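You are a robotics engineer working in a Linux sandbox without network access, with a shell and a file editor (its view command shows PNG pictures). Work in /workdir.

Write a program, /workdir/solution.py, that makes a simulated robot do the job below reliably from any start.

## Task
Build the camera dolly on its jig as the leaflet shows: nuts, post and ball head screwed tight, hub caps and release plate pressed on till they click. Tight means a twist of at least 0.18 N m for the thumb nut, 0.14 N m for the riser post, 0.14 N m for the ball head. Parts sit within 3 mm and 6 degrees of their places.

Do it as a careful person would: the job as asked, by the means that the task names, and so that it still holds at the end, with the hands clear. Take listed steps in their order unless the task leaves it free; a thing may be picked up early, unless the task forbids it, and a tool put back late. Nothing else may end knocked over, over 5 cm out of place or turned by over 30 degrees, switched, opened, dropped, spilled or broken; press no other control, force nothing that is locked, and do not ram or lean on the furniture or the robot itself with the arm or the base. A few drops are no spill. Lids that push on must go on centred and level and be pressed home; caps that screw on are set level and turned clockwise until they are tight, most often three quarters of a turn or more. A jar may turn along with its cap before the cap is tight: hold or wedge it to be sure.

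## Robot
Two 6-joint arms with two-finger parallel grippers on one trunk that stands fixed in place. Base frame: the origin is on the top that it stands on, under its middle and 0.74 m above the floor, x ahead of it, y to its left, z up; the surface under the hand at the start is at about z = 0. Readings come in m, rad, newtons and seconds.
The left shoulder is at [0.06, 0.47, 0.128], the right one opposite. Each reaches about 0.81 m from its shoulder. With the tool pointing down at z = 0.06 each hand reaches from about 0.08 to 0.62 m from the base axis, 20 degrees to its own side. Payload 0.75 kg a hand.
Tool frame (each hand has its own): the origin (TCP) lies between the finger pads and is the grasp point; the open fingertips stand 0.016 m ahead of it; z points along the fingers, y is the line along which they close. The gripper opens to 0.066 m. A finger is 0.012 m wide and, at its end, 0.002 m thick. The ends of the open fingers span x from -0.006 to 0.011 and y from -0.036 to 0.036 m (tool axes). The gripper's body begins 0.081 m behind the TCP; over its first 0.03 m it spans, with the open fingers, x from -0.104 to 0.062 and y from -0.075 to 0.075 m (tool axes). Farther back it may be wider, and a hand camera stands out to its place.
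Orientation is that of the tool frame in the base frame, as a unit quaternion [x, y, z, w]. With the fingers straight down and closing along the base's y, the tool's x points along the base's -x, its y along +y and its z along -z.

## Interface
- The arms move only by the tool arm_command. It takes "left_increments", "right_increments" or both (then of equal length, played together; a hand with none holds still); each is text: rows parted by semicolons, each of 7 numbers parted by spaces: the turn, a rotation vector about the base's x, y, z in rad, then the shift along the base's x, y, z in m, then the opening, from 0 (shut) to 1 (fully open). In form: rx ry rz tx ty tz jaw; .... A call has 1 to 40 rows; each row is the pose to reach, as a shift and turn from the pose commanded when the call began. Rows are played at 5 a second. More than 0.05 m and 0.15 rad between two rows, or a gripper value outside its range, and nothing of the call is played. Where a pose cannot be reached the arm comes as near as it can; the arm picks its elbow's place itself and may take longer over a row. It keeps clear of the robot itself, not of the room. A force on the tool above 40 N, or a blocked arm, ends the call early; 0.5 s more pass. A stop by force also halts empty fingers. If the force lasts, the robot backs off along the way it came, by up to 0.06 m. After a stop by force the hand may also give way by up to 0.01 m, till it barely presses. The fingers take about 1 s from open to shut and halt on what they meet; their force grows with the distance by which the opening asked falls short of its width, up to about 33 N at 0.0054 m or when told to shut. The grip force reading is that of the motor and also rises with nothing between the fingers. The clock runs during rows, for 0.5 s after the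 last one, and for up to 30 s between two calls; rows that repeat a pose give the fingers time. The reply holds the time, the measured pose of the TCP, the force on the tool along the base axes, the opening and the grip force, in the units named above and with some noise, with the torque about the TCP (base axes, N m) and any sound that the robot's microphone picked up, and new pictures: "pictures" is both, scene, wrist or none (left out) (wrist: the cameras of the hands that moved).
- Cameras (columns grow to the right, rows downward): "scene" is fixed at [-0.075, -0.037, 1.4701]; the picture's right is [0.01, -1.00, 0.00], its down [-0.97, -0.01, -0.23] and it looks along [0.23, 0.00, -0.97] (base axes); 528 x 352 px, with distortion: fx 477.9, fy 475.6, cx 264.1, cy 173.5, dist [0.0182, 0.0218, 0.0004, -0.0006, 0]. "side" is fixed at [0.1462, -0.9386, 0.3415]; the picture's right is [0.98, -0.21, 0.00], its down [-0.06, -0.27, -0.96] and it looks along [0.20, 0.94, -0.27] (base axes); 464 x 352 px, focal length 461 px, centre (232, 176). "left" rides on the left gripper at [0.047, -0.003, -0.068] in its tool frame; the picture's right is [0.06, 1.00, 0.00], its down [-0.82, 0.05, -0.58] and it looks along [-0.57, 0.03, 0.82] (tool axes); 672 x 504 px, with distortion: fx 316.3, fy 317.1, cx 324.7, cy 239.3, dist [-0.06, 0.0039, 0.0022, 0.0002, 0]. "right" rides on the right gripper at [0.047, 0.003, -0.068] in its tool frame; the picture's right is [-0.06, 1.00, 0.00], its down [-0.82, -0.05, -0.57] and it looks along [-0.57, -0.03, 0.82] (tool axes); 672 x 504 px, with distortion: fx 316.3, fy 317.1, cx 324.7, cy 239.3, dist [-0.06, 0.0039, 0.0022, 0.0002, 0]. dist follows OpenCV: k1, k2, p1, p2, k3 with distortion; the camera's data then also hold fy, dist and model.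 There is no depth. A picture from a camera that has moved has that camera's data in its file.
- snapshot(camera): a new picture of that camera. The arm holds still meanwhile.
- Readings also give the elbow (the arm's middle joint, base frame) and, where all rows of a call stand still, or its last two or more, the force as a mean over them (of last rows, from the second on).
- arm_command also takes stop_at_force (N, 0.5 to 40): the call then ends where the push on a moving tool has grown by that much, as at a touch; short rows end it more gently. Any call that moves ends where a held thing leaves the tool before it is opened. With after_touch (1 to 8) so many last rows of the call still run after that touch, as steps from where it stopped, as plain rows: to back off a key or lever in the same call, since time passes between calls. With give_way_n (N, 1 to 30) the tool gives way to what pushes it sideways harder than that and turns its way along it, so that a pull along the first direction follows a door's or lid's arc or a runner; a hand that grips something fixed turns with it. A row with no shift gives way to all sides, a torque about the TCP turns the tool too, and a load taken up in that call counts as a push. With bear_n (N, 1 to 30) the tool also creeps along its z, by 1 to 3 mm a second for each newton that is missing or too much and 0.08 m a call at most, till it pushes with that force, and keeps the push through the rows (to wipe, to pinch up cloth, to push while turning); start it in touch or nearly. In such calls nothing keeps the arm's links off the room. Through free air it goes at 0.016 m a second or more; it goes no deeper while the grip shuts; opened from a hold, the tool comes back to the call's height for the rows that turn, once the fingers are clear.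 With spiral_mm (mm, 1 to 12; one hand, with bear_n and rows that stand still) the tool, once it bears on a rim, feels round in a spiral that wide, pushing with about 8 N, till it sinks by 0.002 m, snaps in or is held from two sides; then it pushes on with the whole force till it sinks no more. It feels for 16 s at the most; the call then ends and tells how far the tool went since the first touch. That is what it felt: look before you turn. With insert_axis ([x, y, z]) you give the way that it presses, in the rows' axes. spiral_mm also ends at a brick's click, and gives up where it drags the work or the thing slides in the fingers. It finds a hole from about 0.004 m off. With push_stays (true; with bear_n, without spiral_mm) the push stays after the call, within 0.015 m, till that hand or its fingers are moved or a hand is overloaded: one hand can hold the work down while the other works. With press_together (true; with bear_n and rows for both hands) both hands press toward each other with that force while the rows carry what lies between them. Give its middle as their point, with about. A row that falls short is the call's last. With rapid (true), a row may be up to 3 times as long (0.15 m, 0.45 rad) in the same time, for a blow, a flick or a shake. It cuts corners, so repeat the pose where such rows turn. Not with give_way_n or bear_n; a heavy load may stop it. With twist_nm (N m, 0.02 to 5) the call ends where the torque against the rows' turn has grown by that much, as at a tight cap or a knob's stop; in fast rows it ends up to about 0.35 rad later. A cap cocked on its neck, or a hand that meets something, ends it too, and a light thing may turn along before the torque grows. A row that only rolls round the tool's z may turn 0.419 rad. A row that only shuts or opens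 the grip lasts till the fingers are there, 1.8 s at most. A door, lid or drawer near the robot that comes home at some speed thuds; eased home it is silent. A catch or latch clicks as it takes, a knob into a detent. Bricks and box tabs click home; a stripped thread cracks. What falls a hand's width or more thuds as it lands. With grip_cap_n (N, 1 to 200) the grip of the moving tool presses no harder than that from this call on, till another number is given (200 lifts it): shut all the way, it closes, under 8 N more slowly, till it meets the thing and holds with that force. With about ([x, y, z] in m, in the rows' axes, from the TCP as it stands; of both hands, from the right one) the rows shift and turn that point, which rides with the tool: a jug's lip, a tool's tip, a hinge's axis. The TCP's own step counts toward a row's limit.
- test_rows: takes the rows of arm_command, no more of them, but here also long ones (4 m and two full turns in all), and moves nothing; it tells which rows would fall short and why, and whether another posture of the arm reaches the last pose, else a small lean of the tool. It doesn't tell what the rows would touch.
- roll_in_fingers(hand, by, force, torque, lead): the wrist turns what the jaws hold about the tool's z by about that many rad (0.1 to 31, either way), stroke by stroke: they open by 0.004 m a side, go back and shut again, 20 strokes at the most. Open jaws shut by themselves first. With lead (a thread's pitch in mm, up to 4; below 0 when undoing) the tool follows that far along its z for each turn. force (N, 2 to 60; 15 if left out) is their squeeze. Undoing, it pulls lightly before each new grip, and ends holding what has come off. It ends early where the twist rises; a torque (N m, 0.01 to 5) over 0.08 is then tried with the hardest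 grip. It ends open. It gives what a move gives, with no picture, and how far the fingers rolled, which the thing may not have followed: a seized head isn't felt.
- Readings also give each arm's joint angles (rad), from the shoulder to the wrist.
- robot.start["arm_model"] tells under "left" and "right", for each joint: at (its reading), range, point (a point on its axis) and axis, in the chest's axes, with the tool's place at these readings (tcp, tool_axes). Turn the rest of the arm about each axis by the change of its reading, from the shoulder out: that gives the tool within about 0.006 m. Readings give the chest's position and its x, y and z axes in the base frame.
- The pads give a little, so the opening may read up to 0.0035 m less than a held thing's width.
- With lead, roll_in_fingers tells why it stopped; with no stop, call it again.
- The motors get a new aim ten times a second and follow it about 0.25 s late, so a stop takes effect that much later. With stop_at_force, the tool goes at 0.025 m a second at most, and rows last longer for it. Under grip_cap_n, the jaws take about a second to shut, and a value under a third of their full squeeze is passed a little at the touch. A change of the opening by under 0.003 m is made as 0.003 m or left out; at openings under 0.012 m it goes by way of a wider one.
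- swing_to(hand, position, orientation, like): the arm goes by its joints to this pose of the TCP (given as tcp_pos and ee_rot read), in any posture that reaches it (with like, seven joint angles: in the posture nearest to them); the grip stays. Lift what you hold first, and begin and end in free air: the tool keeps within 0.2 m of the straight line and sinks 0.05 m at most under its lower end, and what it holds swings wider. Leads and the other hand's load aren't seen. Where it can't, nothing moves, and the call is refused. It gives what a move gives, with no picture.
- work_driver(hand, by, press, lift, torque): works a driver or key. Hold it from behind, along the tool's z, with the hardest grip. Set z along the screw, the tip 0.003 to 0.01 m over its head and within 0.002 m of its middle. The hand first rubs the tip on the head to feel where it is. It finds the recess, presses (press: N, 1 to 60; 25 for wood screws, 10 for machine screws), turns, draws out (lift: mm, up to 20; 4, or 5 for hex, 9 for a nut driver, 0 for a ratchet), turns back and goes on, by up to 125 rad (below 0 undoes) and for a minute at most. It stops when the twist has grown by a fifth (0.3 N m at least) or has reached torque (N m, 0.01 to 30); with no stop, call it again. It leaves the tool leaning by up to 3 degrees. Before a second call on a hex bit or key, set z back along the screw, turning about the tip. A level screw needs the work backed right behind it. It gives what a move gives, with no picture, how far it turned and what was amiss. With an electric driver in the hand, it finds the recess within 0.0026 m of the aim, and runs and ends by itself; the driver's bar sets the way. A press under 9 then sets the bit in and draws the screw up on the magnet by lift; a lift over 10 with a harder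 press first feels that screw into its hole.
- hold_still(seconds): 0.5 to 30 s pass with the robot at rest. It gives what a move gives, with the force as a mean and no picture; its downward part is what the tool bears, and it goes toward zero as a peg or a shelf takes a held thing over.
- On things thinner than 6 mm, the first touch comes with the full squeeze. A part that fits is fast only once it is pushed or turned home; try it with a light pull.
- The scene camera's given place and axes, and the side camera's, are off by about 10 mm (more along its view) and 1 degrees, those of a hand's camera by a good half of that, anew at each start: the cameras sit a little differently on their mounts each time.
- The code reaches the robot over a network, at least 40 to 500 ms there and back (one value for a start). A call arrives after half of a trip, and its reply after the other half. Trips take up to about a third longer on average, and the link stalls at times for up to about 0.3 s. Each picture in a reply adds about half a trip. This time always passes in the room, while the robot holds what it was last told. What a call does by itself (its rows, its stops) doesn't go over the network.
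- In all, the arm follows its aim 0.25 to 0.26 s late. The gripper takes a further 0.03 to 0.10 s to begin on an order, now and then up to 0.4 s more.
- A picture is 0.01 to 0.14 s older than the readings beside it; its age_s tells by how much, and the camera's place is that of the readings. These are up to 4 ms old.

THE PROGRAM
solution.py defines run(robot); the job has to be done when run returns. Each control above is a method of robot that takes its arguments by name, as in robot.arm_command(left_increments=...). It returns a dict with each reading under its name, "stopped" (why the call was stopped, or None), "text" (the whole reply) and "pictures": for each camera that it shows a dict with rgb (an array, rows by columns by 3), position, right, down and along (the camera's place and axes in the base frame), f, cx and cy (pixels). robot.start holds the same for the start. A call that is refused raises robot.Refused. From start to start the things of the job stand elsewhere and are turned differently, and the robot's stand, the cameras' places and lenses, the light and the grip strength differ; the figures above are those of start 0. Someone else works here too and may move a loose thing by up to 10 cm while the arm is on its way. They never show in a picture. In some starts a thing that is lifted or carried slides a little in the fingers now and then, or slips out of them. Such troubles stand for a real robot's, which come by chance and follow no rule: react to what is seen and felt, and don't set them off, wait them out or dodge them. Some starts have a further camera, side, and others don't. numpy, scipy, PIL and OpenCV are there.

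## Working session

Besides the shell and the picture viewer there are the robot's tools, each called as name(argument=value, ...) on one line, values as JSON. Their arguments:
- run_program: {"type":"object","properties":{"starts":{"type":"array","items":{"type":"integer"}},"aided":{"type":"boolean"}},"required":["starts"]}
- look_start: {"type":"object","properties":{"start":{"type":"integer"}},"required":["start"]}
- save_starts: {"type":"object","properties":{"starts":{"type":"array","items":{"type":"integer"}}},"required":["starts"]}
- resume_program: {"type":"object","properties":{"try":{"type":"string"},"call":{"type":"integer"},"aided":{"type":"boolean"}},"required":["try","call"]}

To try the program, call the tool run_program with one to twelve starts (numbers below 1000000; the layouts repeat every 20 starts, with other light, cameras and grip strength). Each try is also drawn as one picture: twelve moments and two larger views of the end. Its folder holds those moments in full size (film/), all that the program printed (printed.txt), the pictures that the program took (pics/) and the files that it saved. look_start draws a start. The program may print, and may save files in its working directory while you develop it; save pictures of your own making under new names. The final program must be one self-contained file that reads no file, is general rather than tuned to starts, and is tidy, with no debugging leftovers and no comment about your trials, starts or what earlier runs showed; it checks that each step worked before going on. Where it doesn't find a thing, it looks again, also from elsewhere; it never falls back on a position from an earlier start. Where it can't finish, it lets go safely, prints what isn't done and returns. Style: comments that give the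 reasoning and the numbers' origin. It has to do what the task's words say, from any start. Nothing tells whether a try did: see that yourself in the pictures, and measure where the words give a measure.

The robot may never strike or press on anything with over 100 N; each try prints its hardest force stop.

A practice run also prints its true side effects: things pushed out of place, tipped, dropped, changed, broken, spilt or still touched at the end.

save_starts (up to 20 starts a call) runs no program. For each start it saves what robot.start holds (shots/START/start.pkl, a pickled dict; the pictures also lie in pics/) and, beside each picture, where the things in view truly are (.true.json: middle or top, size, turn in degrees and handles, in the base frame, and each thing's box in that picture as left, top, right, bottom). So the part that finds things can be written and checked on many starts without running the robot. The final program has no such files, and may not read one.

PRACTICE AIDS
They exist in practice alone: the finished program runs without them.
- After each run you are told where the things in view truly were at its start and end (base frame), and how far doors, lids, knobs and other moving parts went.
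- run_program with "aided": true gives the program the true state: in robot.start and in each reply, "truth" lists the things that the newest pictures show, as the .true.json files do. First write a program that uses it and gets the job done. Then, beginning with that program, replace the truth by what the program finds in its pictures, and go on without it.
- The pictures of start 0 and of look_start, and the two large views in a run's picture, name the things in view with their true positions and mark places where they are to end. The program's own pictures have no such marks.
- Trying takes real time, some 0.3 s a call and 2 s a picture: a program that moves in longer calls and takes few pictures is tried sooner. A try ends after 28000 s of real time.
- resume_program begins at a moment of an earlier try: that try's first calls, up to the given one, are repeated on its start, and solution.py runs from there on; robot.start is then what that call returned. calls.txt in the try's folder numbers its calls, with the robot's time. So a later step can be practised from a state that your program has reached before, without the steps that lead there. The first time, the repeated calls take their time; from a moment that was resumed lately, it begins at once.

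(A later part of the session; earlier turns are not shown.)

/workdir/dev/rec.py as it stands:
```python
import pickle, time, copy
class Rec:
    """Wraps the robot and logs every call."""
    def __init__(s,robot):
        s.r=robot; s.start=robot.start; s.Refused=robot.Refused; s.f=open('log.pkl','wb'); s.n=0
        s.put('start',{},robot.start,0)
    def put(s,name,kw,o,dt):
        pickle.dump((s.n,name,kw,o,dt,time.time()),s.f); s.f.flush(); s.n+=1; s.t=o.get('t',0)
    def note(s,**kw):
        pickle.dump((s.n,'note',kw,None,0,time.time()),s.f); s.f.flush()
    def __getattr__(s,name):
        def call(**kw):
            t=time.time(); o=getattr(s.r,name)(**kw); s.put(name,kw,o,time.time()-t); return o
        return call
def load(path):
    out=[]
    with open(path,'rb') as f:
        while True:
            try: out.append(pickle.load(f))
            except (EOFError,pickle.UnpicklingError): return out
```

```bash
cd /workdir; cat src/e_arm.py src/f_kind.py
```

```text
# ---------------------------------------------------------------------------------------------
# An arm: kinematics, self-calibration and motion
# ---------------------------------------------------------------------------------------------

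class Trouble(Exception):
    """A step didn't work out."""


OPEN = 66 * MM
PAD = np.array([0, 0, 12]) * MM
# The camera's nominal place on the tool, as given for the left hand; the right is its mirror.
CAMERA_AXES = np.array([[0.0595, -0.8167, -0.574], [0.9982, 0.0487, 0.0345], [0, -0.575, 0.818]])
CAMERA_AT = np.array([47, -3, -68.4]) * MM
# Each motor stops short of its aim by its friction, and sags under its load (rad per N m).
# Measured on moves through free air; the shoulder's friction grows with its load.
FRICTION = np.array([4, 8, 11, 3, 5, 6]) * 1e-3
FRICTION_PER_LOAD = np.array([0, 2, 0, 0, 0, 0]) * 1e-3
SAG = np.array([0, 3.7, 2.2, 18, 18, 0]) * 1e-3
# What calibration finds, with its spread beforehand: six joint offsets, six joints' give under
# load, the camera's shift and turn on the tool, and the base's shift and turn on the mat.
CALIBRATION_SPREAD = np.r_[[0.012] * 3, [0.04] * 3, 1e-4, 1e-3, 2e-3, 6e-3, 6e-3, 3e-3,
                           [5 * MM] * 3, [0.4 * DEG] * 3, 0.06, 0.06, 1 * MM, 2e-3, 2e-3, 0.05]
MODEL_ERROR = np.r_[[0.35 * MM] * 3, [0.08 * DEG] * 3]      # what the calibrated model leaves


class Arm:
    """Joint angles q are those that the motors read; tool(q) is where the tool truly is."""

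    def __init__(self, robot, name):
        self.robot, self.name = robot, name
        self.side = 1 if name == 'left' else -1
        model, joints = robot.start['arm_model'][name], [0, 1, 3, 4, 5, 6]
        points = np.array(model['point'])
        self.shoulder = points[1] + robot.start['chest position']
        self.upper, self.fore = norm(points[3] - points[1]), norm(points[5] - points[3])
        self.hand = norm(model['tcp'] - points[5])
        reach = points[3] - points[1]
        self.crook = np.arctan2(norm(reach[:2]), reach[2]) - model['at'][1]
        self.sense = np.array([-self.side, 1, 1, -self.side, 1, -self.side])
        self.limits = np.array(model['range'])[joints]
        mirror = np.diag([1, self.side, 1])
        u, _, vt = np.linalg.svd(mirror @ CAMERA_AXES @ np.diag([self.side, 1, 1]))
        self.nominal_camera = pose(u @ vt, mirror @ CAMERA_AT)
        self.gain = colour_gain(robot.start['pictures'][name]['rgb'])
        # Until the mat has been seen, take it to lie under the hands' starting height.
        self.first_guess = np.zeros(24)
        self.first_guess[18] = -robot.start[name + '_tcp_pos'][0]
        self.set_calibration(self.first_guess)
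        self.cov = np.diag(CALIBRATION_SPREAD ** 2)
        self.sightings = []
        self.jaw = OPEN
        self.held = self.grip = None        # the part in the fingers, and its pose in the tool
        self.take(robot.start)
        self.aim, self.bias = self.q.copy(), np.zeros(6)

    # -- kinematics ---------------------------------------------------------------------------

    def chain(self, q):
        """The tool's pose in the base frame, and each joint's point and axis."""
        a = q * self.sense
        R0 = rot(EZ * a[0])
        elbow = self.shoulder + R0 @ rot(EY * (a[1] + self.crook))[:, 2] * self.upper
        R2 = R0 @ rot(EY * (a[1] + a[2]))
        wrist = elbow + R2[:, 2] * self.fore
        R3 = R2 @ rot(EZ * a[3])
        R5 = R3 @ rot(EY * a[4]) @ rot(EZ * a[5])
        points = np.array([self.shoulder, self.shoulder, elbow, wrist, wrist, wrist])
        hinges = np.array([EZ, R0[:, 1], R0[:, 1], R2[:, 2], R3[:, 1], R5[:, 2]])
        return pose(R5, wrist + R5[:, 2] * self.hand), points, hinges * self.sense[:, None]

    def unchain(self, T):
        """The joint angles (elbow up, wrist bent down) of a pose in the base frame, or None."""
        W = T[:3, 3] - T[:3, 2] * self.hand - self.shoulder
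        c = (W @ W - self.upper ** 2 - self.fore ** 2) / (2 * self.upper * self.fore)
        if abs(c) > 1:
            return None
        bend = np.arccos(c)
        lean = (np.arctan2(norm(W[:2]), W[2])
                - np.arctan2(self.fore * np.sin(bend), self.upper + self.fore * c))
        swing = np.arctan2(W[1], W[0])
        M = (rot(EZ * swing) @ rot(EY * (lean + bend))).T @ T[:3, :3]
        return self.sense * [swing, lean - self.crook, bend + self.crook,
                             np.arctan2(M[1, 2], M[0, 2]), np.arccos(np.clip(M[2, 2], -1, 1)),
                             np.arctan2(M[2, 1], -M[2, 0])]

    def load(self, q):
        """The joints' torques from the arm's own weight, taken as three lumps of 7 to 8 N."""
        T, points, hinges = self.chain(q)
        lumps = np.array([points[1:3].mean(0), points[2:4].mean(0), carry(T, [-0.01, 0, -0.11])])
        weights = np.array([7.8, 6.9, 7.8]) * (np.arange(6)[:, None] < [2, 4, 6])
        lever = weights @ lumps - weights.sum(1)[:, None] * points
        return hinges[:, 1] * lever[:, 0] - hinges[:, 0] * lever[:, 1]

    def set_calibration(self, x):
        self.calibration = x
        self.offsets, self.give = x[:6], x[6:12]
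        self.camera = nudged(self.nominal_camera, x[12:18])
        self.base = nudged(np.eye(4), x[18:])

    def tool(self, q=None):
        q = self.q if q is None else q
        return self.base @ self.chain(q + self.offsets + self.give * self.load(q))[0]

    def solve(self, T, margin=0.04):
        """The readings at which the tool truly has that pose, or None if out of range."""
        q = self.unchain(inv(self.base) @ T)
        if q is None:
            return None
        q = q - self.offsets
        q = q - self.give * self.load(q)
        ok = np.all((q > self.limits[:, 0] + margin) & (q < self.limits[:, 1] - margin))
        # A straight elbow or wrist would leave the motors' way in doubt.
        return q if ok and q[2] > self.crook + 0.1 and q[4] > 0.25 else None

    def overreach(self, T):
        """The level shift that the wrist would need for the elbow to keep a bend of 0.3 rad."""
        W = T[:3, 3] - T[:3, 2] * self.hand - carry(self.base, self.shoulder)
        span = np.sqrt(max(((self.upper + self.fore) * np.cos(0.15)) ** 2 - W[2] ** 2, 0))
        return unit(W * [1, 1, 0]) * min(span - norm(W[:2]), 0)

    def drawn_in(self, T):
        return shifted(T, self.overreach(T))

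    def leaned(self, T, most=12 * DEG, pivot=PAD):
        """T leaned about a point of the tool as far as the arm's reach calls for, or may be."""
        pivot = carry(T, pivot)
        lever = T[:3, 3] - T[:3, 2] * self.hand - pivot
        turn = np.cross(lever, self.overreach(T)) / (lever @ lever)
        R = rot(unit(turn) * min(norm(turn), most))
        return pose(R, pivot - R @ pivot) @ T

    def body(self, q, width):
        """The shapes and poses of fingers, hand and forearm."""
        T, points, _ = self.chain(q + self.offsets + self.give * self.load(q))
        forearm = pose(turn_onto(EZ, points[3] - points[2]), points[2])
        return [*fingers(self.base @ T, width), (HAND, self.base @ T),
                (FOREARM, self.base @ forearm)]

    # -- calibration --------------------------------------------------------------------------

    def camera_model(self, q):
        """The camera's pose at these readings and its slope by the calibration values."""
        load = self.load(q)
        T, points, hinges = self.chain(q + self.offsets + self.give * load)
        T, points, hinges = self.base @ T, carry(self.base, points), hinges @ self.base[:3, :3].T
        C = T @ self.camera
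        J = np.zeros((6, 24))
        J[:, :6] = np.r_[np.cross(hinges, C[:3, 3] - points).T, hinges.T]
        J[:, 6:12] = J[:, :6] * load
        J[:3, 12:15] = J[3:, 15:18] = T[:3, :3]
        J[:, 18:] = np.eye(6)
        J[:3, 21:] = -skew(C[:3, 3] - self.base[:3, 3])
        return C, J

    def calibrate(self):
        for _ in range(3 if len(self.sightings) < 8 else 1):
            H = np.diag(CALIBRATION_SPREAD ** -2)
            b = H @ (self.first_guess - self.calibration)
            for q, seen, weight in self.sightings:
                C, J = self.camera_model(q)
                H, b = H + J.T @ weight @ J, b + J.T @ weight @ gap(seen, C)
            self.cov = np.linalg.inv(H)
            self.set_calibration(self.calibration + self.cov @ b)

    def locate(self, view, free):
        """Finds where in the mat's frame a view was taken. One taken with the arm free of
        contact also adds to the calibration."""
        expected, J = self.camera_model(view.q)
        cov = J @ self.cov @ J.T + np.diag((MODEL_ERROR * (1.5 if free else 6)) ** 2)
        view.T, view.on_grid, lines = expected, False, view.grid_points()
        unsure = np.any(np.sqrt(cov.diagonal()) > np.repeat([3 * MM, 0.7 * DEG], 3))
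        if lines is not None and (not unsure or len(lines[0]) > 500):
            clear = not unsure or (view.lock_on_grid(*lines[:2])
                                   and view.pick_cell(*lines, expected, cov))
            info = view.fit_grid(*lines[:2], cov) if clear else None
            miss = gap(view.T, expected)
            view.on_grid = info is not None and miss @ np.linalg.solve(cov, miss) < 60
            trace('   view', self.name, len(lines[0]), view.on_grid, miss * 1e3)
            if not view.on_grid:
                view.T = expected
            elif free and np.linalg.eigvalsh(info * np.outer(MODEL_ERROR, MODEL_ERROR))[0] > 0.1:
                weight = np.linalg.inv(np.linalg.inv(info) + np.diag(MODEL_ERROR ** 2))
                self.sightings.append((view.q, view.T, weight))
                self.calibrate()
        view.tool = view.T @ inv(self.camera)

    # -- readings and motion ------------------------------------------------------------------

    def take(self, reply):
        """Notes a reply's readings. The angles come in steps of 1.5 mrad and the TCP to 0.1 mm,
        so the TCP sharpens them."""
        get = lambda what: reply[f'{self.name}_{what}']
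        q = np.delete(get('joint angles'), 2)
        T, points, hinges = self.chain(q)
        J = np.cross(hinges, T[:3, 3] - points).T
        self.q = q + J.T @ np.linalg.solve(J @ J.T + 0.015 * np.eye(3), get('tcp_pos') - T[:3, 3])
        self.width, self.force = get('gripper_width'), np.array(get('contact_force'))
        self.reply, self.fresh = reply, (reply.get('pictures') or {}).get(self.name)

    def view(self, free=True):
        """The picture that came with the last reply, or else a new one."""
        if self.fresh is None:
            self.play([self.aim], picture=True)
        view, self.fresh = View(self.fresh, self.gain), None
        view.arm, view.q, view.width = self, self.q, self.width
        self.locate(view, free)
        return view

    def aim_for(self, q, heading):
        """The motors' aim that brings them to q while they turn the ways given (-1 to 1)."""
        load = self.load(q)
        friction = FRICTION + FRICTION_PER_LOAD * np.abs(load)
        return q + self.bias - SAG * load + heading * friction

    def play(self, aims, picture=False, **options):
        """Sends the motors through these aims, a row each. Returns why they stopped, if so."""
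        for first in range(0, len(aims), 40):
            start, rows = self.chain(self.aim)[0], []
            for aim in aims[first:first + 40]:
                step = gap(self.chain(aim)[0], start)
                rows.append(' '.join('%.6f' % v for v in (*step[3:], *step[:3], self.jaw / OPEN)))
            self.take(self.robot.arm_command(
                pictures='wrist' if picture and first + 40 >= len(aims) else 'none',
                **{self.name + '_increments': ';'.join(rows)}, **options))
            self.aim = aim
            stop = self.reply['stopped'] or ('out of reach' in self.reply['text'] and 'no reach')
            if stop:
                trace('   stop', stop)
                self.resync()
                return stop
        return None

    def expect(self, stop):
        if stop:
            raise Trouble(f'the {self.name} arm was stopped: {stop}')

    def swing(self, aim):
        """Sets the motors' aim outright, which rows (being increments) cannot."""
        T = self.chain(aim)[0]
        self.take(self.robot.swing_to(
            hand=self.name, position=T[:3, 3].tolist(), like=np.insert(aim, 2, 0).tolist(),
            orientation=Rotation.from_matrix(T[:3, :3]).as_quat().tolist()))
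        self.aim = aim

    def resync(self):
        self.swing(self.aim_for(self.q, 0))

    def aims_along(self, path):
        """Aims for a path of readings, with each motor led by its friction."""
        steps = np.diff([self.q, *path], axis=0)
        return [self.aim_for(q, np.clip(step / 1.5e-3, -1, 1)) for q, step in zip(path, steps)]

    def follow(self, path, picture=False, **options):
        """A picture is older than its readings, so the arm first comes to rest for it."""
        aims, rows, last = self.aims_along(path), [], self.aim
        for aim in aims:
            step = gap(self.chain(aim)[0], self.chain(last)[0])
            n = int(max(norm(step[:3]) / 0.046, norm(step[3:]) / 0.14)) + 1
            rows += [last + (aim - last) * k / n for k in range(1, n + 1)]
            last = aim
        return self.play(rows + [last] * 2 * picture, picture, **options)

    def slide(self, T, step=0.012, **options):
        """Goes straight to T."""
        path = self.line(self.tool(), T, step)
        if path is None:
            raise Trouble('a straight move is out of reach')
        return self.follow(path, **options)

    def set_jaw(self, width, **options):
        """Works the fingers. The aim is put where the arm is, lest it creep on meanwhile."""
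        self.jaw, self.bias = min(width, OPEN), np.zeros(6)
        self.expect(self.play([self.aim_for(self.q, 0)], **options))

    def joint_path(self, start, end):
        n = int(np.max(np.abs(end - start) / [0.07, 0.07, 0.09, 0.13, 0.13, 0.13])) + 1
        return [start + (end - start) * k / n for k in range(1, n + 1)]

    def line(self, start, end, step=0.03):
        """Readings along the straight line between two poses of the tool, or None."""
        way = gap(end, start)
        n = int(max(norm(way[:3]) / step, norm(way[3:]) / (4 * step))) + 1
        path = [self.solve(nudged(start, way * k / n)) for k in range(1, n + 1)]
        if any(q is None for q in path) or np.abs(np.diff(path, axis=0)).max(initial=0) > 0.6:
            return None
        return path

    def arrive(self, T, onward, tolerance):
        """Brings the tool to T, ready to go onward. Each move ends about 0.5 mm off at random,
        and small corrections stick in the joints' friction. So a short run-up is repeated until
        the readings show it good, with the aim moved by half of what it missed."""
        q, before = self.solve(T, 0), self.solve(shifted(T, -onward * 6 * MM), 0)
        if q is None:
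            raise Trouble('a pose is out of reach')
        step = np.full(6, 1e-6) if before is None else q - before
        heading = np.sign(step)
        run_up = heading * np.maximum(np.abs(step), 0.004)
        for _ in range(4):
            miss = carry(self.tool(), PAD) - carry(T, PAD)
            trace('   arrive', miss * 1e3)
            if norm(miss - 0.6 * onward * (miss @ onward)) < tolerance:
                break
            self.expect(self.play(self.aims_along([q - run_up]) * 2 + [
                self.aim_for(q - run_up * k / 3, heading) for k in (2, 1, 0)]))
            self.bias = self.bias + np.clip(q - self.q, -0.008, 0.008) / 2


# ---------------------------------------------------------------------------------------------
# The kinds of part: how they can lie and how they can be held
# ---------------------------------------------------------------------------------------------

STEEPEST = 58 * DEG     # tilted further, the hand meets the bench before the fingers meet a part


class Grasp:
    """The tool's pose T on a part: the pads' point pad (mm, tool frame) comes to at (mm, part
    frame), the fingers close along y and are pitched about it (degrees) from straight behind.
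    Some grasps can mount the part. With some it is set down tipped, to fall flat by itself."""

    def __init__(self, at, y, pitch, width, pad=(3, 0, 11), cost=0.0, mounts=False, behind=EZ,
                 tip=None):
        R = axes(rot(y * pitch * DEG) @ -behind, y)
        self.T = pose(R, (at - R @ pad) * MM)
        self.width, self.cost, self.mounts, self.tip = width * MM, cost, mounts, tip


class Kind:
    """turns map the shape onto itself, and twins nearly do. rests are the directions in the
    part that point up where it can be set down; others are those in which it may be found."""

    def __init__(self, name, shape, tint, turns, grasps, rests, others=(), twins=()):
        self.name, self.shape, self.tint = name, shape, tint
        self.round = len(turns) > 4
        self.turns, self.twins = (np.array([pose(R, shape.middle - R @ shape.middle) for R in Rs])
                                  for Rs in (turns, twins))
        self.grasps = [g for g in grasps if all(
            clearance(shape, np.eye(4), *finger, MM) > 0
            for finger in fingers(g.T, g.width + 3 * MM))]
        self.rests = [unit(up) for up in rests]
        self.ups = self.rests + [unit(up) for up in others]

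    def lying(self, up, count):
        """Orientations with that direction up, all round the compass."""
        R = turn_onto(up, EZ) if up[2] > -0.999 else rot(EY * np.pi)
        same = sum(norm(turn[:3, :3] @ up - up) < 1e-3 for turn in self.turns)
        return [rot(EZ * 2 * np.pi * k / count) @ R for k in range(max(count // same, 1))]

    def levelled(self, T):
        """A round part's pose, spun so that its y axis is level."""
        if not self.round or abs(T[2, 2]) > 0.999:
            return T
        return pose(axes(T[:3, 2], np.cross(EZ, T[:3, 2])), T[:3, 3])


def leaning(degrees, towards=EX):
    return EZ * np.cos(degrees * DEG) + towards * np.sin(degrees * DEG)


SPINS = [rot(EZ * k * 15 * DEG) for k in range(24)]
HALF_TURNS = [rot(axis * np.pi) for axis in (0 * EZ, EZ, EY, EX)]
PITCHES = range(-180, 180, 15)
ON_AXIS = (0, 0, 10)    # what is to be screwed is held on the axis that the wrist rolls about

# An axle that lies on its side is rolled past its tipping point (36 degrees) and let go.
AXLES = Kind('axle', AXLE, silver, HALF_TURNS,
             [Grasp((x, 0, 10.5), EY, pitch, 22, cost=abs(x) / 40, mounts=abs(pitch) < 20)
              for x in (0, 14, -14, 27, -27) for pitch in (0, 15, -15, 35, -35)]
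             + [Grasp((x, 5, 8), EZ, 0, 16, cost=abs(x) / 40, behind=EY,
                      tip=pose(rot(EX * 44 * DEG))) for x in (0, 20, -20)]
             + [Grasp((x, 0, 8), EY, 0, 8, pad=(3, 0, 13), cost=2) for x in (46, -46)],
             [EZ], [EY])
NUTS = Kind('thumb nut', NUT, red, SPINS,
            [Grasp((0, 0, 10), EY, 0, 28, ON_AXIS, mounts=True)]
            + [Grasp((0, 0, 9.5), EY, pitch, 28, (3, 0, 12)) for pitch in PITCHES],
            [EZ, EX, -EX], [leaning(a) for a in (25, 50, 130, 155, 180)], HALF_TURNS[2:3])
# Wheels and caps go on with the hand leaning outward and its camera over the pin.
WHEELS = Kind('wheel', WHEEL, orange, SPINS + [R @ HALF_TURNS[2] for R in SPINS],
              [Grasp((0, 0, 11), EY, pitch, 52, (3, 0, 8), mounts=-80 < pitch < -40)
               for pitch in range(-90, 90, 15)], [EZ, EX, -EX])
CAPS = Kind('hub cap', CAP, black, SPINS,
            [Grasp((0, 0, 8), EY, pitch, 16.3, (3.5, 0, 12.5), mounts=-80 < pitch < -40)
             for pitch in PITCHES], [EZ, EX, -EX], [-EZ], HALF_TURNS[2:3])
POSTS = Kind('riser post', POST, silver, SPINS,
             [Grasp((0, 0, 25), EY, 0, 24.8, ON_AXIS, mounts=True)]
             + [Grasp((0, 0, 21), EY, pitch, 24.8, (3, 0, 10)) for pitch in PITCHES],
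             [EZ, EX, -EX], [], HALF_TURNS[2:3])
# The ball head lies on its base's rim and its clamp's edge, 78 degrees from upright.
HEADS = Kind('ball head', HEAD, black, HALF_TURNS[:2],
             [Grasp((0, 0, 50), y, 0, width, ON_AXIS, mounts=True)
              for y, width in ((EY, 43.4), (EX, 46.7))]
             + [Grasp((0, 0, 50), y, pitch, width, (3, 0, 9), cost=1.5)
                for y, width in ((EY, 43.4), (EX, 46.7)) for pitch in PITCHES]
             + [Grasp((0, 0, 20), R[:, 0], pitch * s, 34.2, (3, 0, 10))
                for R in SPINS[:12] for pitch in (42, 50, 65, 80, 130) for s in (1, -1)],
             [EZ] + [leaning(78, way) for way in (EX, EY, -EX, -EY)],
             [-EZ, leaning(68, unit(EX + EY)), leaning(68, unit(EX - EY))], [rot(EZ * 90 * DEG)])
# The plate goes on held by its ends, where the clamp's stops are lower than its rails.
PLATES = Kind('release plate', PLATE, blue, HALF_TURNS[:2],
              [Grasp((0, 0, 7), EX, 0, 40, (3, 0, 12.6), mounts=True)]
              + [Grasp((0, 0, 7), y, pitch, width, (3, 0, 14))
                 for y, width in ((EY, 34), (EX, 40)) for pitch in PITCHES],
              [EZ, EX, EY, -EX, -EY], [leaning(162), leaning(162, EY)], [rot(EZ * 90 * DEG)])
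COUNTS = {AXLES: 2, NUTS: 2, WHEELS: 4, CAPS: 4, POSTS: 1, HEADS: 1, PLATES: 1}


class Part:
    def __init__(self, kind, T):
        self.kind, self.shape, self.T, self.mounted = kind, kind.shape, T, False

    @property
    def middle(self):
        return carry(self.T, self.shape.middle)
```

```bash
cd /workdir; cat src/g_scene.py; cat dev/lib.py
```

```text
# ---------------------------------------------------------------------------------------------
# The scene: what is where, and the ways through it
# ---------------------------------------------------------------------------------------------

# Hand poses (x, y, z in mm and yaw in degrees; mirrored for the right hand) from which the
# cameras, looking straight down, show every spot of the mat and round it at least twice.
SURVEY = [(-10, 100, 190, 180), (70, 90, 220, 180), (80, 330, 200, -90), (10, 370, 220, -120),
          (-50, 300, 190, 0), (-20, 290, 200, 120)]
WORK_AREA = np.array([0.30, 0.56])
Match = collections.namedtuple('Match', 'T score weight')
AMPLE = 25 * MM     # room kept on the way: fast moves cut their corners by a centimetre or more


class Scene:
    def __init__(self, robot):
        self.arms = [Arm(robot, 'left'), Arm(robot, 'right')]
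        self.parts, self.deck, self.leaflet = [], np.eye(4), pose(p=[0.17, 0, 0])
        self.decoys = []        # things that looked like parts and are none

    def other(self, arm):
        return self.arms[arm is self.arms[0]]

    def loose(self, kind):
        return [part for part in self.parts if part.kind is kind and not part.mounted]

    # -- room to move -------------------------------------------------------------------------

    def fixtures(self):
        return [(shape, np.eye(4)) for shape in (JIG, *CRADLES)] + [(DECK, self.deck)]

    def obstacles(self, arm, but=None):
        other = self.other(arm)
        return [*self.fixtures(), (LEAFLET, self.leaflet), (STAND, arm.base),
                *other.body(other.q, other.width),
                *[(part.shape, part.T) for part in self.parts if part is not but]]

    def room(self, movers, things, enough):
        """The movers' least gap to the ground and the things, as far as it is under enough.
        The bulk of hand and arm is known less well than the fingers, and is given 6 mm more."""
        centres = np.array([carry(T, shape.middle) for shape, T in things])
        radii = np.array([shape.radius for shape, _ in things])
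        for shape, T in movers:
            more = 6 * MM if shape in (HAND, FOREARM) else 0
            P = carry(T, shape.probes)
            enough = min(enough, (P[:, 2] - ground(P, MM)).min() - more)
            apart = np.linalg.norm(centres - carry(T, shape.middle), axis=1) - radii - shape.radius
            for k in np.flatnonzero(apart < enough + more):
                if enough > 0:
                    enough = clearance(shape, T, *things[k], enough + more) - more
        return enough

    def travel(self, arm, T, **options):
        """Takes the tool to T by the lowest way that has ample room."""
        goal, start = arm.solve(T), arm.tool()
        if goal is None:
            raise Trouble('a pose is out of reach')
        things, width = self.obstacles(arm, arm.held), max(arm.width, arm.jaw)

        def room_at(q):
            load = [(arm.held.shape, arm.tool(q) @ arm.grip)] if arm.held else []
            return self.room(arm.body(q, width) + load, things, AMPLE)

        ends, ways = [(start[:3, 3], room_at(arm.q)), (T[:3, 3], room_at(goal))], []
        for height in (0, 0.09, 0.12, 0.15, 0.18, 0.21, 0.25, 0.29):
            stops = [arm.solve(arm.drawn_in(shifted(end, EZ * (height - end[2, 3]))), 0)
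                     for end in (start, T) if end[2, 3] < height - 0.01]
            stops = [arm.q] + [q for q in stops if q is not None] + [goal]
            path = [q for a, b in zip(stops, stops[1:]) for q in arm.joint_path(a, b)]
            # Near its ends, the way can't have much more room than they have.
            lack = max(min(AMPLE, *[room + norm(arm.tool(q)[:3, 3] - p) / 3 for p, room in ends])
                       - room_at(q) for q in path)
            ways.append((lack, height, path))
            if lack < 3 * MM:
                break
        lack, _, path = min(ways)
        if lack > 18 * MM:
            raise Trouble('there is no clear way')
        arm.bias = np.zeros(6)
        arm.expect(arm.follow(path, **options))

    def park(self, arm):
        """Puts an idle arm out of the other's way."""
        T = arm.tool()
        if T[1, 3] * arm.side < 0.27 or T[2, 3] < 0.12:
            R = turn_onto(T[:3, 2], -EZ) @ T[:3, :3]
            R = R if arm.solve(pose(R, [0, 0.33 * arm.side, 0.17])) is not None else DOWN
            self.travel(arm, pose(R, [0, 0.33 * arm.side, 0.17]))

    # -- looking ------------------------------------------------------------------------------

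    def picture(self, arm, free=True):
        view, other = arm.view(free), self.other(arm)
        view.robot = [*other.body(other.q, other.width), (STAND, arm.base)]
        return view

    def evidence(self, view, tint, but=None):
        """For each pixel, from -1 to 1, whether it shows something unknown of that tint."""
        like = [*fingers(view.tool, view.width), (LEAFLET, self.leaflet)]
        unlike = []
        (like if tint is black else unlike).extend([*view.robot, (DECK, self.deck)])
        (like if tint is orange else unlike).extend(self.fixtures()[:-1])
        for part in self.parts:
            if part is not but:
                (like if part.kind.tint is tint else unlike).append((part.shape, part.T))
        e = 2 * tint(view.smooth) - 1
        e = np.where(silhouette(view, unlike), np.maximum(e, 0), e)
        return np.where(grown(silhouette(view, like), 2), 0, e).astype(np.float32)

    def blockers(self, point, but=None):
        things = [*self.fixtures(), *[(p.shape, p.T) for p in self.parts if p is not but]]
        return [(shape, T) for shape, T in things if shape not in CRADLES
                and norm(carry(T, shape.middle) - point) < shape.radius + 0.05]

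    def match(self, kind, T, seen, cov, blockers, reaches=(8, 6, 4, 3, 2, 2)):
        """Fits a part to views and their evidence. Of two fits to one thing, the one that
        accounts for more edge weighs more."""
        T, edges, length = fit(kind.shape, kind.tint, T, [v for v, _ in seen], cov, reaches,
                               blockers)
        pro, told = np.sum([agreement(*pair, kind.shape, T) for pair in seen], axis=0)
        filled = max(pro, 0) / (told + 20)
        return Match(T, np.sqrt(edges * length / (length + 5) * filled),
                     (edges - 0.3) * length * filled)

    def guesses(self, kind, view, evidence, pixel, raised):
        """The likeliest ways in which a part could lie at a pixel, by its silhouette."""
        shape = kind.shape

        def lying_at(pixel, R):
            T = pose(R, EZ * 0.02 - R @ shape.middle)
            for _ in range(2):
                height = carry(T, shape.middle)[2]
                T = pose(R, view.on_level([pixel], height)[0] - R @ shape.middle)
                T = shifted(T, EZ * (DECK_Z - carry(T, shape.corners)[:, 2].min())) \
                    if raised else rested(shape, T)
            return T

        distance = norm(view.on_level([pixel], 0.02)[0] - view.T[:3, 3])
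        scale = 20 / (shape.radius * view.f / distance)     # the part spans about 40 pixels
        patch = cv2.warpAffine(cv2.GaussianBlur(evidence, (0, 0), 0.4 / scale),
                               np.c_[np.eye(2) * scale, 44 - pixel * scale], (89, 89))
        found = []
        for up in kind.ups:
            tried = []
            for R in kind.lying(up, 32 if kind is AXLES else 16):
                inside = silhouette(view, [(shape, lying_at(pixel, R))], (61, 61),
                                    pixel - 30 / scale, scale)
                stencil = np.float32(1.5 * inside - 0.5 * grown(inside, 3))
                _, score, _, (x, y) = cv2.minMaxLoc(cv2.matchTemplate(patch, stencil, cv2.TM_CCORR))
                told = np.abs(stencil) * (0.3 + 0.7 * np.abs(patch[y:y + 61, x:x + 61]))
                tried.append((score / (told.sum() + 1), R, np.array([x, y]) - 14))
            found += sorted(tried, key=lambda f: -f[0])[:3]
        least = max(0.4, max(f[0] for f in found) - 0.15)
        return [lying_at(pixel + shift / scale, R) for score, R, shift in found if score > least]

    def seated(self, kind, T, seen, blockers):
        """A fit made exact by the ground, if the part stands on it: flat, where that fits."""
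        shape, down = kind.shape, rested(kind.shape, T)
        if abs(down[2, 3] - T[2, 3]) > 4 * MM:
            return T
        free = self.match(kind, down, seen, spread(3, 0.5, 3, 4), blockers)
        up = T[2, :3]
        face = unit(np.round(up) if not kind.round else
                    up * ([0, 0, 1] if abs(up[2]) > 0.7 else [1, 1, 0]))
        if angle(up, face) < 12 * DEG:
            R = turn_onto(T[:3, :3] @ face, EZ) @ T[:3, :3]
            flat = rested(shape, pose(R, carry(T, shape.middle) - R @ shape.middle))
            flat = self.match(kind, flat, seen, spread(3, 0.1, 0.2, 4), blockers)
            if flat.weight > 0.93 * free.weight:
                return flat.T
        return free.T

    def best_views(self, seen, p):
        return sorted((pair for pair in seen if in_sight(pair[0], p[None])[0]),
                      key=lambda pair: norm(pair[0].T[:3, 3] - p))[:3]

    def spot_in_cradles(self, views):
        """Notes the wheels and caps that lie in their cradles, the caps' mouths to the deck."""
        for kind, cradles in ((WHEELS, CRADLES[:4]), (CAPS, CRADLES[4:])):
            seen = [(view, self.evidence(view, kind.tint)) for view in views]
            for cradle in cradles:
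                R = axes(EY * np.sign(cradle.middle[1]), EX)
                T = rested(kind.shape, pose(R, cradle.middle - R @ kind.shape.middle))
                pairs = self.best_views(seen, T[:3, 3])
                if pairs:
                    found = self.match(kind, T, pairs, spread(1.5, 0.2, 1, 3), [], (4, 3, 2, 2))
                    if found.score > 0.5:
                        self.parts.append(Part(kind, found.T))

    def spot(self, kind, views):
        """Looks for the parts of a kind that aren't known, and notes those that it finds."""
        wanted = COUNTS[kind] - sum(part.kind is kind for part in self.parts)
        seen = [(view, self.evidence(view, kind.tint)) for view in views] if wanted else []
        size = np.sort(kind.shape.high - kind.shape.low)
        blobs, found, tried = [], [], []
        for view, evidence in seen:
            mask = cv2.morphologyEx(np.uint8(evidence > 0), cv2.MORPH_OPEN, np.ones((3, 3)))
            mask = cv2.morphologyEx(mask, cv2.MORPH_CLOSE, np.ones((5, 5)))
            _, _, stats, centres = cv2.connectedComponentsWithStats(mask)
            for area, pixel in zip(stats[1:, 4], centres[1:]):
                p = view.on_level([pixel], 0.02)[0]
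                distance = norm(p - view.T[:3, 3])
                share = area / (view.f / distance) ** 2 / (0.65 * size[1] * size[2])
                if np.all(np.abs(p[:2]) < WORK_AREA) and distance < 0.42 and 0.2 < share < 4:
                    blobs.append((distance + 0.2 * abs(np.log(share)), p, view, evidence, pixel))
        for _, p, view, evidence, pixel in sorted(blobs, key=lambda blob: blob[0]):
            near = lambda q: norm((p - q)[:2]) < 0.8 * kind.shape.radius
            if sum(map(near, tried)) > 2 or any(near(part.middle) and score > 0.7
                                                for score, part in found):
                continue
            tried.append(p)
            guesses = self.guesses(kind, view, evidence, pixel, False)
            if np.all(np.abs(view.on_level([pixel], 0.055)[0, :2]) < [0.1, 0.05]):
                guesses += self.guesses(kind, view, evidence, pixel, True)
            pairs, blockers = self.best_views(seen, p) or [(view, evidence)], self.blockers(p)
            fits = [self.match(kind, T, pairs, spread(5, 4, 10, 10), blockers) for T in guesses]
            best = max(fits, key=lambda f: f.weight, default=None)
            if best and best.score > 0.5:
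                part = Part(kind, self.seated(kind, best.T, pairs, blockers))
                # Other things lie about on the bench, so far from the mat a fit counts less.
                beyond = np.max(np.abs(part.middle[:2]) - MAT_HALF) > 0.06
                decoy = any(k is kind and norm(q - part.middle) < 0.012 for k, q in self.decoys)
                found.append((best.score - 0.12 * beyond - 0.3 * decoy, part))
        for score, part in sorted(found, key=lambda f: -f[0]):
            if all(norm(part.middle - known.middle) > 0.8 * kind.shape.radius
                   for known in self.loose(kind)):
                trace('spot', kind.name, '%.2f' % score, part.middle * 1e3, part.T[2, :3], wanted)
                if wanted and score > 0.47:
                    self.parts.append(part)
                    wanted -= 1
                elif not wanted:
                    self.decoys.append((kind, part.middle))
        return found

    def track(self, part, views, cov, wider=None, twins=False):
        """Follows a part into new views, trying further afield if it isn't where it was."""
        seen = [(view, self.evidence(view, part.kind.tint, part)) for view in views]
        blockers = self.blockers(part.middle, part)
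        best = self.match(part.kind, part.T, seen, cov, blockers)
        first = best.score
        if best.score < 0.62 and wider is not None:
            steps = np.random.default_rng(0).multivariate_normal(np.zeros(6), wider, 24)
            other = max((self.match(part.kind, nudged(part.T, step), seen, cov + wider, blockers,
                                    (16, 12, 8, 6, 4, 3, 2, 2)) for step in steps),
                        key=lambda f: f.score)
            best = other if other.score > best.score + 0.05 else best
        for twin in part.kind.twins if twins else []:
            other = self.match(part.kind, best.T @ twin, seen, cov, blockers)
            trace('   twin %.1f %.1f' % (best.weight, other.weight))
            best = other if other.weight > 1.1 * abs(best.weight) else best
        trace('  track', part.kind.name, '%.2f %.2f' % (first, best.score), gap(best.T, part.T) * 1e3)
        picture_of(views[0], part.shape, best.T, part.kind.name + ' %.2f' % best.score)
        return best

    def track_deck(self, views):
        """The deck has a millimetre or two of play in its jig."""
        blockers = [(part.shape, part.T) for part in self.parts] + [(JIG, np.eye(4))]
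        T, edges, length = fit(DECK, lambda rgb: np.maximum(black(rgb), silver(rgb)), self.deck,
                               views, spread(1, 0.05, 0.05, 0.7), (6, 4, 3, 2, 2), blockers)
        trace('  deck %.2f %.0f' % (edges, length), gap(T, np.eye(4)) * 1e3)
        picture_of(views[0], DECK, T, 'deck %.2f' % edges)
        if edges > 0.25:
            for part in self.parts:
                part.T = T @ inv(self.deck) @ part.T if part.mounted else part.T
            self.deck = T

    def find_leaflet(self, views):
        """Fits the card's foot, then its ends, to where paper begins in the pictures."""
        papers = [silver(view.smooth) for view in views]

        def step(T, inner, outer):
            total = 0
            for view, paper in zip(views, papers):
                pixels = view.project(carry(T, np.array([inner, outer])))
                ok = np.all((pixels > 0) & (pixels < np.array(paper.shape[::-1]) - 1), (0, 2))
                x, y = pixels[:, ok].astype(int).T
                total += (paper[y, x] @ [1, -1]).sum()
            return total

        up, foot = leaning(29), np.outer(np.linspace(-0.15, 0.15, 40), EY)
        T = max((pose(rot(EZ * yaw * DEG), EX * x) for yaw in range(-9, 10)
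                 for x in np.arange(0.14, 0.26, 0.003)),
                key=lambda T: step(T, foot + up * 0.004, foot - EX * 0.003))
        side = np.outer(np.linspace(0.005, 0.12, 30), up)
        inner, outer = (np.r_[side + EY * y, side - EY * y] for y in (0.206, 0.214))
        self.leaflet = max((T @ pose(p=EY * y) for y in np.arange(-0.15, 0.15, 0.003)),
                           key=lambda T: step(T, inner, outer))

    def tour(self, arms):
        """Pictures of the whole work area, which also calibrate the arms."""
        views = []
        for arm in arms:
            self.park(self.other(arm))
            for x, y, z, yaw in SURVEY:
                R = rot(EZ * yaw * arm.side * DEG) @ rot(EY * 30 * DEG) @ DOWN
                self.travel(arm, arm.drawn_in(pose(R, np.array([x, y * arm.side, z]) * MM)),
                            picture=True)
                views.append(self.picture(arm))
        for view in views:
            if not view.on_grid:
                view.arm.locate(view, True)
        return views

    def look_at(self, arm, point, distance, unlike=()):
        """A view of a point, past the fingers, from another side than the views given."""
        things, choices = self.obstacles(arm), []
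        ray = np.array([0, -np.sin(14 * DEG), np.cos(14 * DEG)])
        for spin, tilt in itertools.product(SPINS[::2], (-15, 0, 20)):
            C = pose(spin @ rot(EY * tilt * DEG) @ DOWN) @ arm.camera
            sight = C[:3, :3] @ ray
            T = pose(C[:3, :3], point - sight * distance) @ inv(arm.camera)
            q = arm.solve(T, 0.15)
            if q is not None:
                parallax = min([angle(sight, point - v.T[:3, 3]) for v in unlike], default=1)
                choices.append((np.abs(q - arm.q).max() + 12 * max(0.7 - parallax, 0), T, q))
        for _, T, q in sorted(choices, key=lambda c: c[0]):
            if self.room(arm.body(q, arm.jaw), things, 0.02) >= 0.015:
                self.travel(arm, T, picture=True)
                return self.picture(arm)
        return None

    def look_round(self, point, distance):
        """Two views of a point, by the nearer arm."""
        arm = min(self.arms, key=lambda a: norm(carry(a.base, a.shoulder) - point))
        self.park(self.other(arm))
        arm.jaw, views = OPEN, []
        for _ in range(2):
            view = self.look_at(arm, point, distance, views)
            views += [view] if view else []
        return views

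    def survey(self):
        for arm in self.arms:
            self.picture(arm)
            arm.resync()
        views = self.tour(self.arms)
        self.find_leaflet(views)
        self.track_deck(views)
        self.spot_in_cradles(views)
        for kind in (WHEELS, NUTS, PLATES, AXLES, POSTS, CAPS, HEADS):
            self.spot(kind, views)

    def search(self, kind, near):
        """Finds a part that isn't known: round where it was last, or else anywhere."""
        known = len(self.loose(kind))
        for views in ([lambda: self.look_round(near * [1, 1, 0], 0.27)] * (near is not None)
                      + [lambda: self.tour(self.arms)]):
            self.spot(kind, views())
            if len(self.loose(kind)) > known:
                return
        raise Trouble(f'no {kind.name} is to be seen')
import glob
exec(compile(''.join(open(f).read() for f in sorted(glob.glob('/workdir/src/[a-y]_*.py'))),'/workdir/dev/_all.py','exec'))
open('/workdir/dev/_all.py','w').write(''.join(open(f).read() for f in sorted(glob.glob('/workdir/src/[a-y]_*.py'))))
import pickle, time
from rec import Rec, load
from cam import save, sheet
np.set_printoptions(precision=2,suppress=True,linewidth=200,floatmode='fixed')
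class Fake:
    def __init__(s,start): s.start=start
def replay(path, final=True):
    """views of a log, located with the calibration"""
    log=load(path); st=log[0][3]
    arms={h:Arm(Fake(st),h) for h in ('left','right')}; views=[]
    for n,name,kw,o,dt,tm in log:
        if name=='note':
            if views: views[-1].notes.update(kw)
            continue
        if o is None or 'left_tcp_pos' not in o: continue
        for h,a in arms.items():
            a.take(o)
        for h,a in arms.items():
            if h in (o.get('pictures') or {}):
                v=a.locate(o['pictures'][h],True); v.n=n; v.notes={}; v.q=a.q; v.truth=o.get('truth'); v.qs={k:b.q for k,b in arms.items()}; v.widths={k:b.width for k,b in arms.items()}; views.append(v)
    if final:
        for v in views:
            exp=v.arm.camera_model(v.q)[0]; v.miss=gap(v.T,exp)
            v.T=exp; L=v.grid_points()
            if L is not None and v.on_grid: v.fit_grid(*L[:2],np.diag(MODEL_ERROR**2))
            v.tool=v.T@inv(v.arm.camera)
    return arms,views
def overlay(v,items,p=None,half=0.05,px=500,gamma=0.6,label=''):
    if p is None: im=v.rgb.copy(); k=1; M=np.eye(3)[:2]
    else:
        p=np.array(p,float); c=v.project(p); d=norm(p-v.T[:3,3]); r=half/d*v.f; k=px/2/r
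        M=np.array([[k,0,px/2-c[0]*k],[0,k,px/2-c[1]*k]])
        im=cv2.warpAffine(v.rgb,M,(px,px),flags=cv2.INTER_CUBIC)
    im=(255*(im/255.)**gamma).astype(np.uint8)
    for sh,T in items:
        P=carry(T,sh.points[sh.contour(carry(inv(T),v.T[:3,3]))[0]]); P=P[in_sight(v,P)]
        for u in v.project(P)*k+M[:,2]:
            if np.abs(u).max()<5000: cv2.circle(im,(int(u[0]*16),int(u[1]*16)),12,(0,255,255),-1,cv2.LINE_AA,4)
    cv2.putText(im,str(label),(5,22),0,0.6,(255,255,0),2); return im
def keep(name,im): cv2.imwrite(name+'.png',np.ascontiguousarray(im[...,::-1]))

_tf=[None,None]
def trace(*a):
    if _tf[0] is None: return
    r=_tf[1]; print('[%d %.0f]'%(r.n-1,r.t),*a,file=_tf[0]); _tf[0].flush()
def begin(robot):
    r=Rec(robot); _tf[:]=open('trace.txt','w'),r; return r

def picture_of(view,shape,T,label):
    if _tf[0] is None: return
    _tf.append(0); p=carry(T,shape.middle); im=overlay(view,[(shape,T)],p,max(0.028,shape.radius*1.15),300,label='%d %s'%(_tf[1].n-1,label))
    cv2.imwrite('o%03d.jpg'%(len(_tf)-2),np.ascontiguousarray(im[...,::-1]))
```

```bash
cd /workdir; cat dev/rec.py dev/sim.py dev/p1.py dev/os.sh; cat solution.py; ls runs; ls start0/pics; cat shots/0/pics/*scene.true.json | head -c 3000
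```

```text
import pickle, time, copy
class Rec:
    """Wraps the robot and logs every call."""
    def __init__(s,robot):
        s.r=robot; s.start=robot.start; s.Refused=robot.Refused; s.f=open('log.pkl','wb'); s.n=0
        s.put('start',{},robot.start,0)
    def put(s,name,kw,o,dt):
        pickle.dump((s.n,name,kw,o,dt,time.time()),s.f); s.f.flush(); s.n+=1; s.t=o.get('t',0)
    def note(s,**kw):
        pickle.dump((s.n,'note',kw,None,0,time.time()),s.f); s.f.flush()
    def __getattr__(s,name):
        def call(**kw):
            t=time.time(); o=getattr(s.r,name)(**kw); s.put(name,kw,o,time.time()-t); return o
        return call
def load(path):
    out=[]
    with open(path,'rb') as f:
        while True:
            try: out.append(pickle.load(f))
            except (EOFError,pickle.UnpicklingError): return out
"""kinematic stand-in for the robot, to catch errors before a real try"""
from lib import *
class Dry:
    class Refused(Exception): pass
    def __init__(s,n):
        s.start=pickle.load(open(f'/workdir/shots/{n}/start.pkl','rb')); s.o=dict(s.start); s.a={h:Arm(Fake(s.start),h) for h in ('left','right')}
        s.T={h:a.chain(a.q)[0] for h,a in s.a.items()}
    def out(s,h,T,pic):
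        a=s.a[h]; q=a.unchain(T); q=q+SAG*a.load(q); s.T[h]=T; s.o=dict(s.o); s.o[h+'_joint angles']=np.insert(q,2,0); s.o[h+'_tcp_pos']=a.chain(q)[0][:3,3]
        p=dict(s.start['pictures'][h]); p['rgb']=p['rgb']*0+50; s.o['pictures']={h:p} if pic else {}; return s.o
    def swing_to(s,hand,position,orientation,like): s.o['t']+=0.9; return s.out(hand,pose(Rotation.from_quat(orientation).as_matrix(),position),False)
    def arm_command(s,**k):
        h='left' if 'left_increments' in k else 'right'; R=np.array([[float(x) for x in r.split()] for r in k[h+'_increments'].split(';')])
        d=np.diff(np.r_[np.zeros((1,7)),R],axis=0); assert np.linalg.norm(d[:,3:6],axis=1).max()<0.05; s.o['t']+=0.2*len(R)+0.5
        return s.out(h,nudged(s.T[h],np.r_[R[-1,3:6],R[-1,:3]]),k.get('pictures')=='wrist')
from lib import *
import sys,json,os
def survey(run,count=14):
    log=load(run+'/log.pkl'); s=Scene(Fake(log[0][3])); views=[]
    for n,name,kw,o,dt,tm in log:
        if o is None or len(views)>=count: continue
        for a in s.arms: a.take(o)
        for a in s.arms:
            if a.fresh is not None: views.append(s.picture(a))
    for v in views[2:]:
        if not v.on_grid: v.arm.locate(v,True)
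    return s,views
def truth(n):
    T={}
    for f in glob.glob(f'/workdir/shots/{n%20}/pics/*.true.json'):
        J=json.load(open(f)); J=J['things'] if isinstance(J,dict) else J
        for t in J: T[(t['name'],tuple(t['centre']))]=t
    org=[np.array(k[1])*[1,1,0] for k in T if 'deck' in k[0]][0]
    return [dict(t,centre=np.array(t['centre'])-org) for t in T.values()]
if __name__=='__main__':
  ims=[]
  for run in sys.argv[1:]:
    n=int(run.split('start')[1]); s,views=survey('../runs/'+run); t0=time.process_time(); s.find_leaflet(views); tr=truth(n); s.track_deck(views[2:]); s.spot_in_cradles(views[2:]); print(len(s.parts),gap(s.deck,np.eye(4))*1e3,end=' ')
    print('start',n,'leaflet',s.leaflet[:2,3]*1e3,'%.0f'%(rotvec(s.leaflet[:3,:3])[2]/DEG),'offgrid',[i for i,v in enumerate(views) if not v.on_grid])
    for kind in (NUTS,PLATES,AXLES,POSTS,HEADS):
        found=s.spot(kind,views[2:]); line=[]
        for sc,p in sorted(found,key=lambda f:-f[0]):
            t=min([t for t in tr if kind.name in t['name']],key=lambda t:norm(t['centre']-p.middle)); e=(p.middle-t['centre'])*1e3
            if p in s.parts:
                tilt=angle(p.T[:3,2],EZ)/DEG
                line.append('%.2f(%.0f,%.0f,%.0f|%.0f/%d)'%(sc,*e,tilt,t['tilt']) if kind not in (WHEELS,CAPS) else '%.2f(%.1f%s)'%(sc,norm(e),'' if kind is WHEELS or p.T[1,2]*p.T[1,3]>0 else ' FLIP'))
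                if kind not in (WHEELS,CAPS):
                    v=min((v for v in views[2:] if in_sight(v,p.middle[None])[0]),key=lambda v:norm(v.T[:3,3]-p.middle)); ims.append(overlay(v,[(p.shape,p.T)],p.middle,p.shape.radius*1.25,180,label=n))
            elif norm(e)>15 and sc>0.3: line.append('x%.2f[%.0f,%.0f]'%(sc,*p.middle[:2]*1e3))
        print('  ',kind.name[-4:],'' if len(s.loose(kind))==COUNTS[kind] else 'MISSING',*line[:4],end='')
    print('   cpu %.0f'%(time.process_time()-t0))
  save('a',sheet(ims,7))
#!/bin/bash
# sheet of the overlays of a run
cd /workdir/dev && python - "$@" <<'PY'
import sys,glob,cv2
from cam import save,sheet
fs=sorted(glob.glob('/workdir/runs/%s*/o*.*g'%sys.argv[1])); a=int(sys.argv[2]) if len(sys.argv)>2 else 0; b=int(sys.argv[3]) if len(sys.argv)>3 else 99
print(len(fs)); save('a',sheet([cv2.imread(f)[...,::-1] for f in fs[a:b]],min(5,len(fs[a:b]))))
PY
import sys; sys.path.insert(0,'/workdir/dev')
from lib import *
def run(robot):
    robot=begin(robot); s=Scene(robot); a=s.arms[0]
    [s.picture(a) for a in s.arms]; a.resync()
    T=pose(DOWN,[-0.05,0.25,0.22]); s.travel(a,T); A=a.aim.copy(); d=np.array([1,.6,-.6,.8,.8,1.]); d/=norm(gap(a.chain(A+d*1e-3)[0],a.chain(A)[0])[:3])*1e6
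    for size,rows,n in ((0.15,1,20),(0.3,1,20),(0.6,1,20),(1.2,1,20),(2.5,1,20),(5,1,14),(0.3,8,14),(0.1,10,14),(0.04,20,10)):
        a.follow([A-d*60]); a.play([a.aim+d*k*6 for k in (1,2,3)]); E=[]
        for k in range(n):
            a.play([a.aim+d*size*(j+1) for j in range(rows)]); E.append(gap(a.chain(a.aim)[0],a.chain(a.q)[0])*1e3)
        E=np.array(E); print(size,rows,'diff std',np.diff(E,axis=0).std(0),'std',E.std(0)); trace(size,rows,'\n',E.T)
002_start2
003_start0
004_start0
004_start2
004_start5
005_start0
006_start0
007_start0
008_start0
009_start0
010_start0
011_start0
012_start0
012_start1
012_start10
012_start14
012_start15
012_start17
012_start2
012_start3
013_start0
014_start0
000_left.json
000_left.png
000_right.json
000_right.png
000_scene.json
000_scene.png
000_side.json
000_side.png
{"time_s": 0.0, "things": [{"name": "dolly axle", "centre": [0.35, 0.089, 0.019], "size": [0.117, 0.022, 0.016], "yaw": 161.0, "tilt": 0, "foot_top_z": [0.011, 0.027], "box": [220, 127, 234, 160]}, {"name": "skate wheel", "centre": [0.32, 0.175, 0.037], "size": [0.052, 0.052, 0.022], "yaw": 0.0, "tilt": 90, "foot_top_z": [0.011, 0.063], "box": [194, 142, 203, 160]}, {"name": "skate wheel", "centre": [0.32, -0.125, 0.037], "size": [0.052, 0.052, 0.022], "yaw": 0.0, "tilt": 90, "foot_top_z": [0.011, 0.063], "box": [291, 148, 299, 160]}, {"name": "dolly axle", "centre": [0.433, -0.2, 0.019], "size": [0.117, 0.022, 0.016], "yaw": -132.0, "tilt": 0, "foot_top_z": [0.011, 0.027], "box": [304, 107, 332, 133]}, {"name": "skate wheel", "centre": [0.32, 0.245, 0.037], "size": [0.052, 0.052, 0.022], "yaw": 0.0, "tilt": 90, "foot_top_z": [0.011, 0.063], "box": [171, 142, 181, 159]}, {"name": "skate wheel", "centre": [0.32, -0.195, 0.037], "size": [0.052, 0.052, 0.022], "yaw": 0.0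, "tilt": 90, "foot_top_z": [0.011, 0.063], "box": [313, 148, 322, 160]}, {"name": "thumb nut", "centre": [0.188, 0.256, 0.018], "size": [0.027, 0.027, 0.014], "yaw": 120.0, "tilt": 0, "foot_top_z": [0.011, 0.025], "box": [166, 188, 176, 198]}, {"name": "hub cap", "centre": [0.235, 0.175, 0.019], "size": [0.016, 0.016, 0.016], "yaw": 19.0, "tilt": 90, "foot_top_z": [0.011, 0.027], "box": [195, 176, 202, 182]}, {"name": "hub cap", "centre": [0.235, -0.125, 0.019], "size": [0.016, 0.016, 0.016], "yaw": 19.0, "tilt": 90, "foot_top_z": [0.011, 0.027], "box": [292, 177, 298, 183]}, {"name": "thumb nut", "centre": [0.291, -0.383, 0.012], "size": [0.027, 0.027, 0.014], "yaw": 86.0, "tilt": 48, "foot_top_z": [-0.003, 0.028]}, {"name": "hub cap", "centre": [0.235, 0.245, 0.019], "size": [0.016, 0.016, 0.016], "yaw": 19.0, "tilt": 90, "foot_top_z": [0.011, 0.027], "box": [173, 176, 179, 181]}, {"name": "hub cap", "centre": [0.235, -0.195, 0.019], "size": [0.016, 0.016, 0.016], "yaw": 19.0, "tilt": 90, "foot_top_z": [0.011, 0.027], "box": [314, 178, 320, 183]}, {"name": "riser post", "centre": [0.439, 0.389, 0.024], "size": [0.025, 0.025, 0.044], "yaw": 122.0, "tilt": 90, "foot_top_z": [0.011, 0.036], "box": [126, 110, 141, 122]}, {"name": "ball head", "centre": [0.494, -0.363, 0.023], "size": [0.048, 0.044, 0.057], "yaw": -126.0, "tilt": 78, "foot_top_z": [-0.01, 0.056], "box": [358, 92, 379, 115]}, {"name": "release plate", "centre": [0.148, -0.149, 0.007], "size": [0.04, 0.034, 0.014], "yaw": 2.0, "tilt": 0, "foot_top_z": [0.0, 0.015], "box": [296, 201, 309, 215]}, {"name": "dolly deck", "centre": [0.315, 0.025, 0.051], "size": [0.064, 0.17, 0.036], "yaw": -90.0, "tilt": 0, "foot_top_z": [0.033, 0.069], "box": [235, 126, 258, 180]}]}
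```

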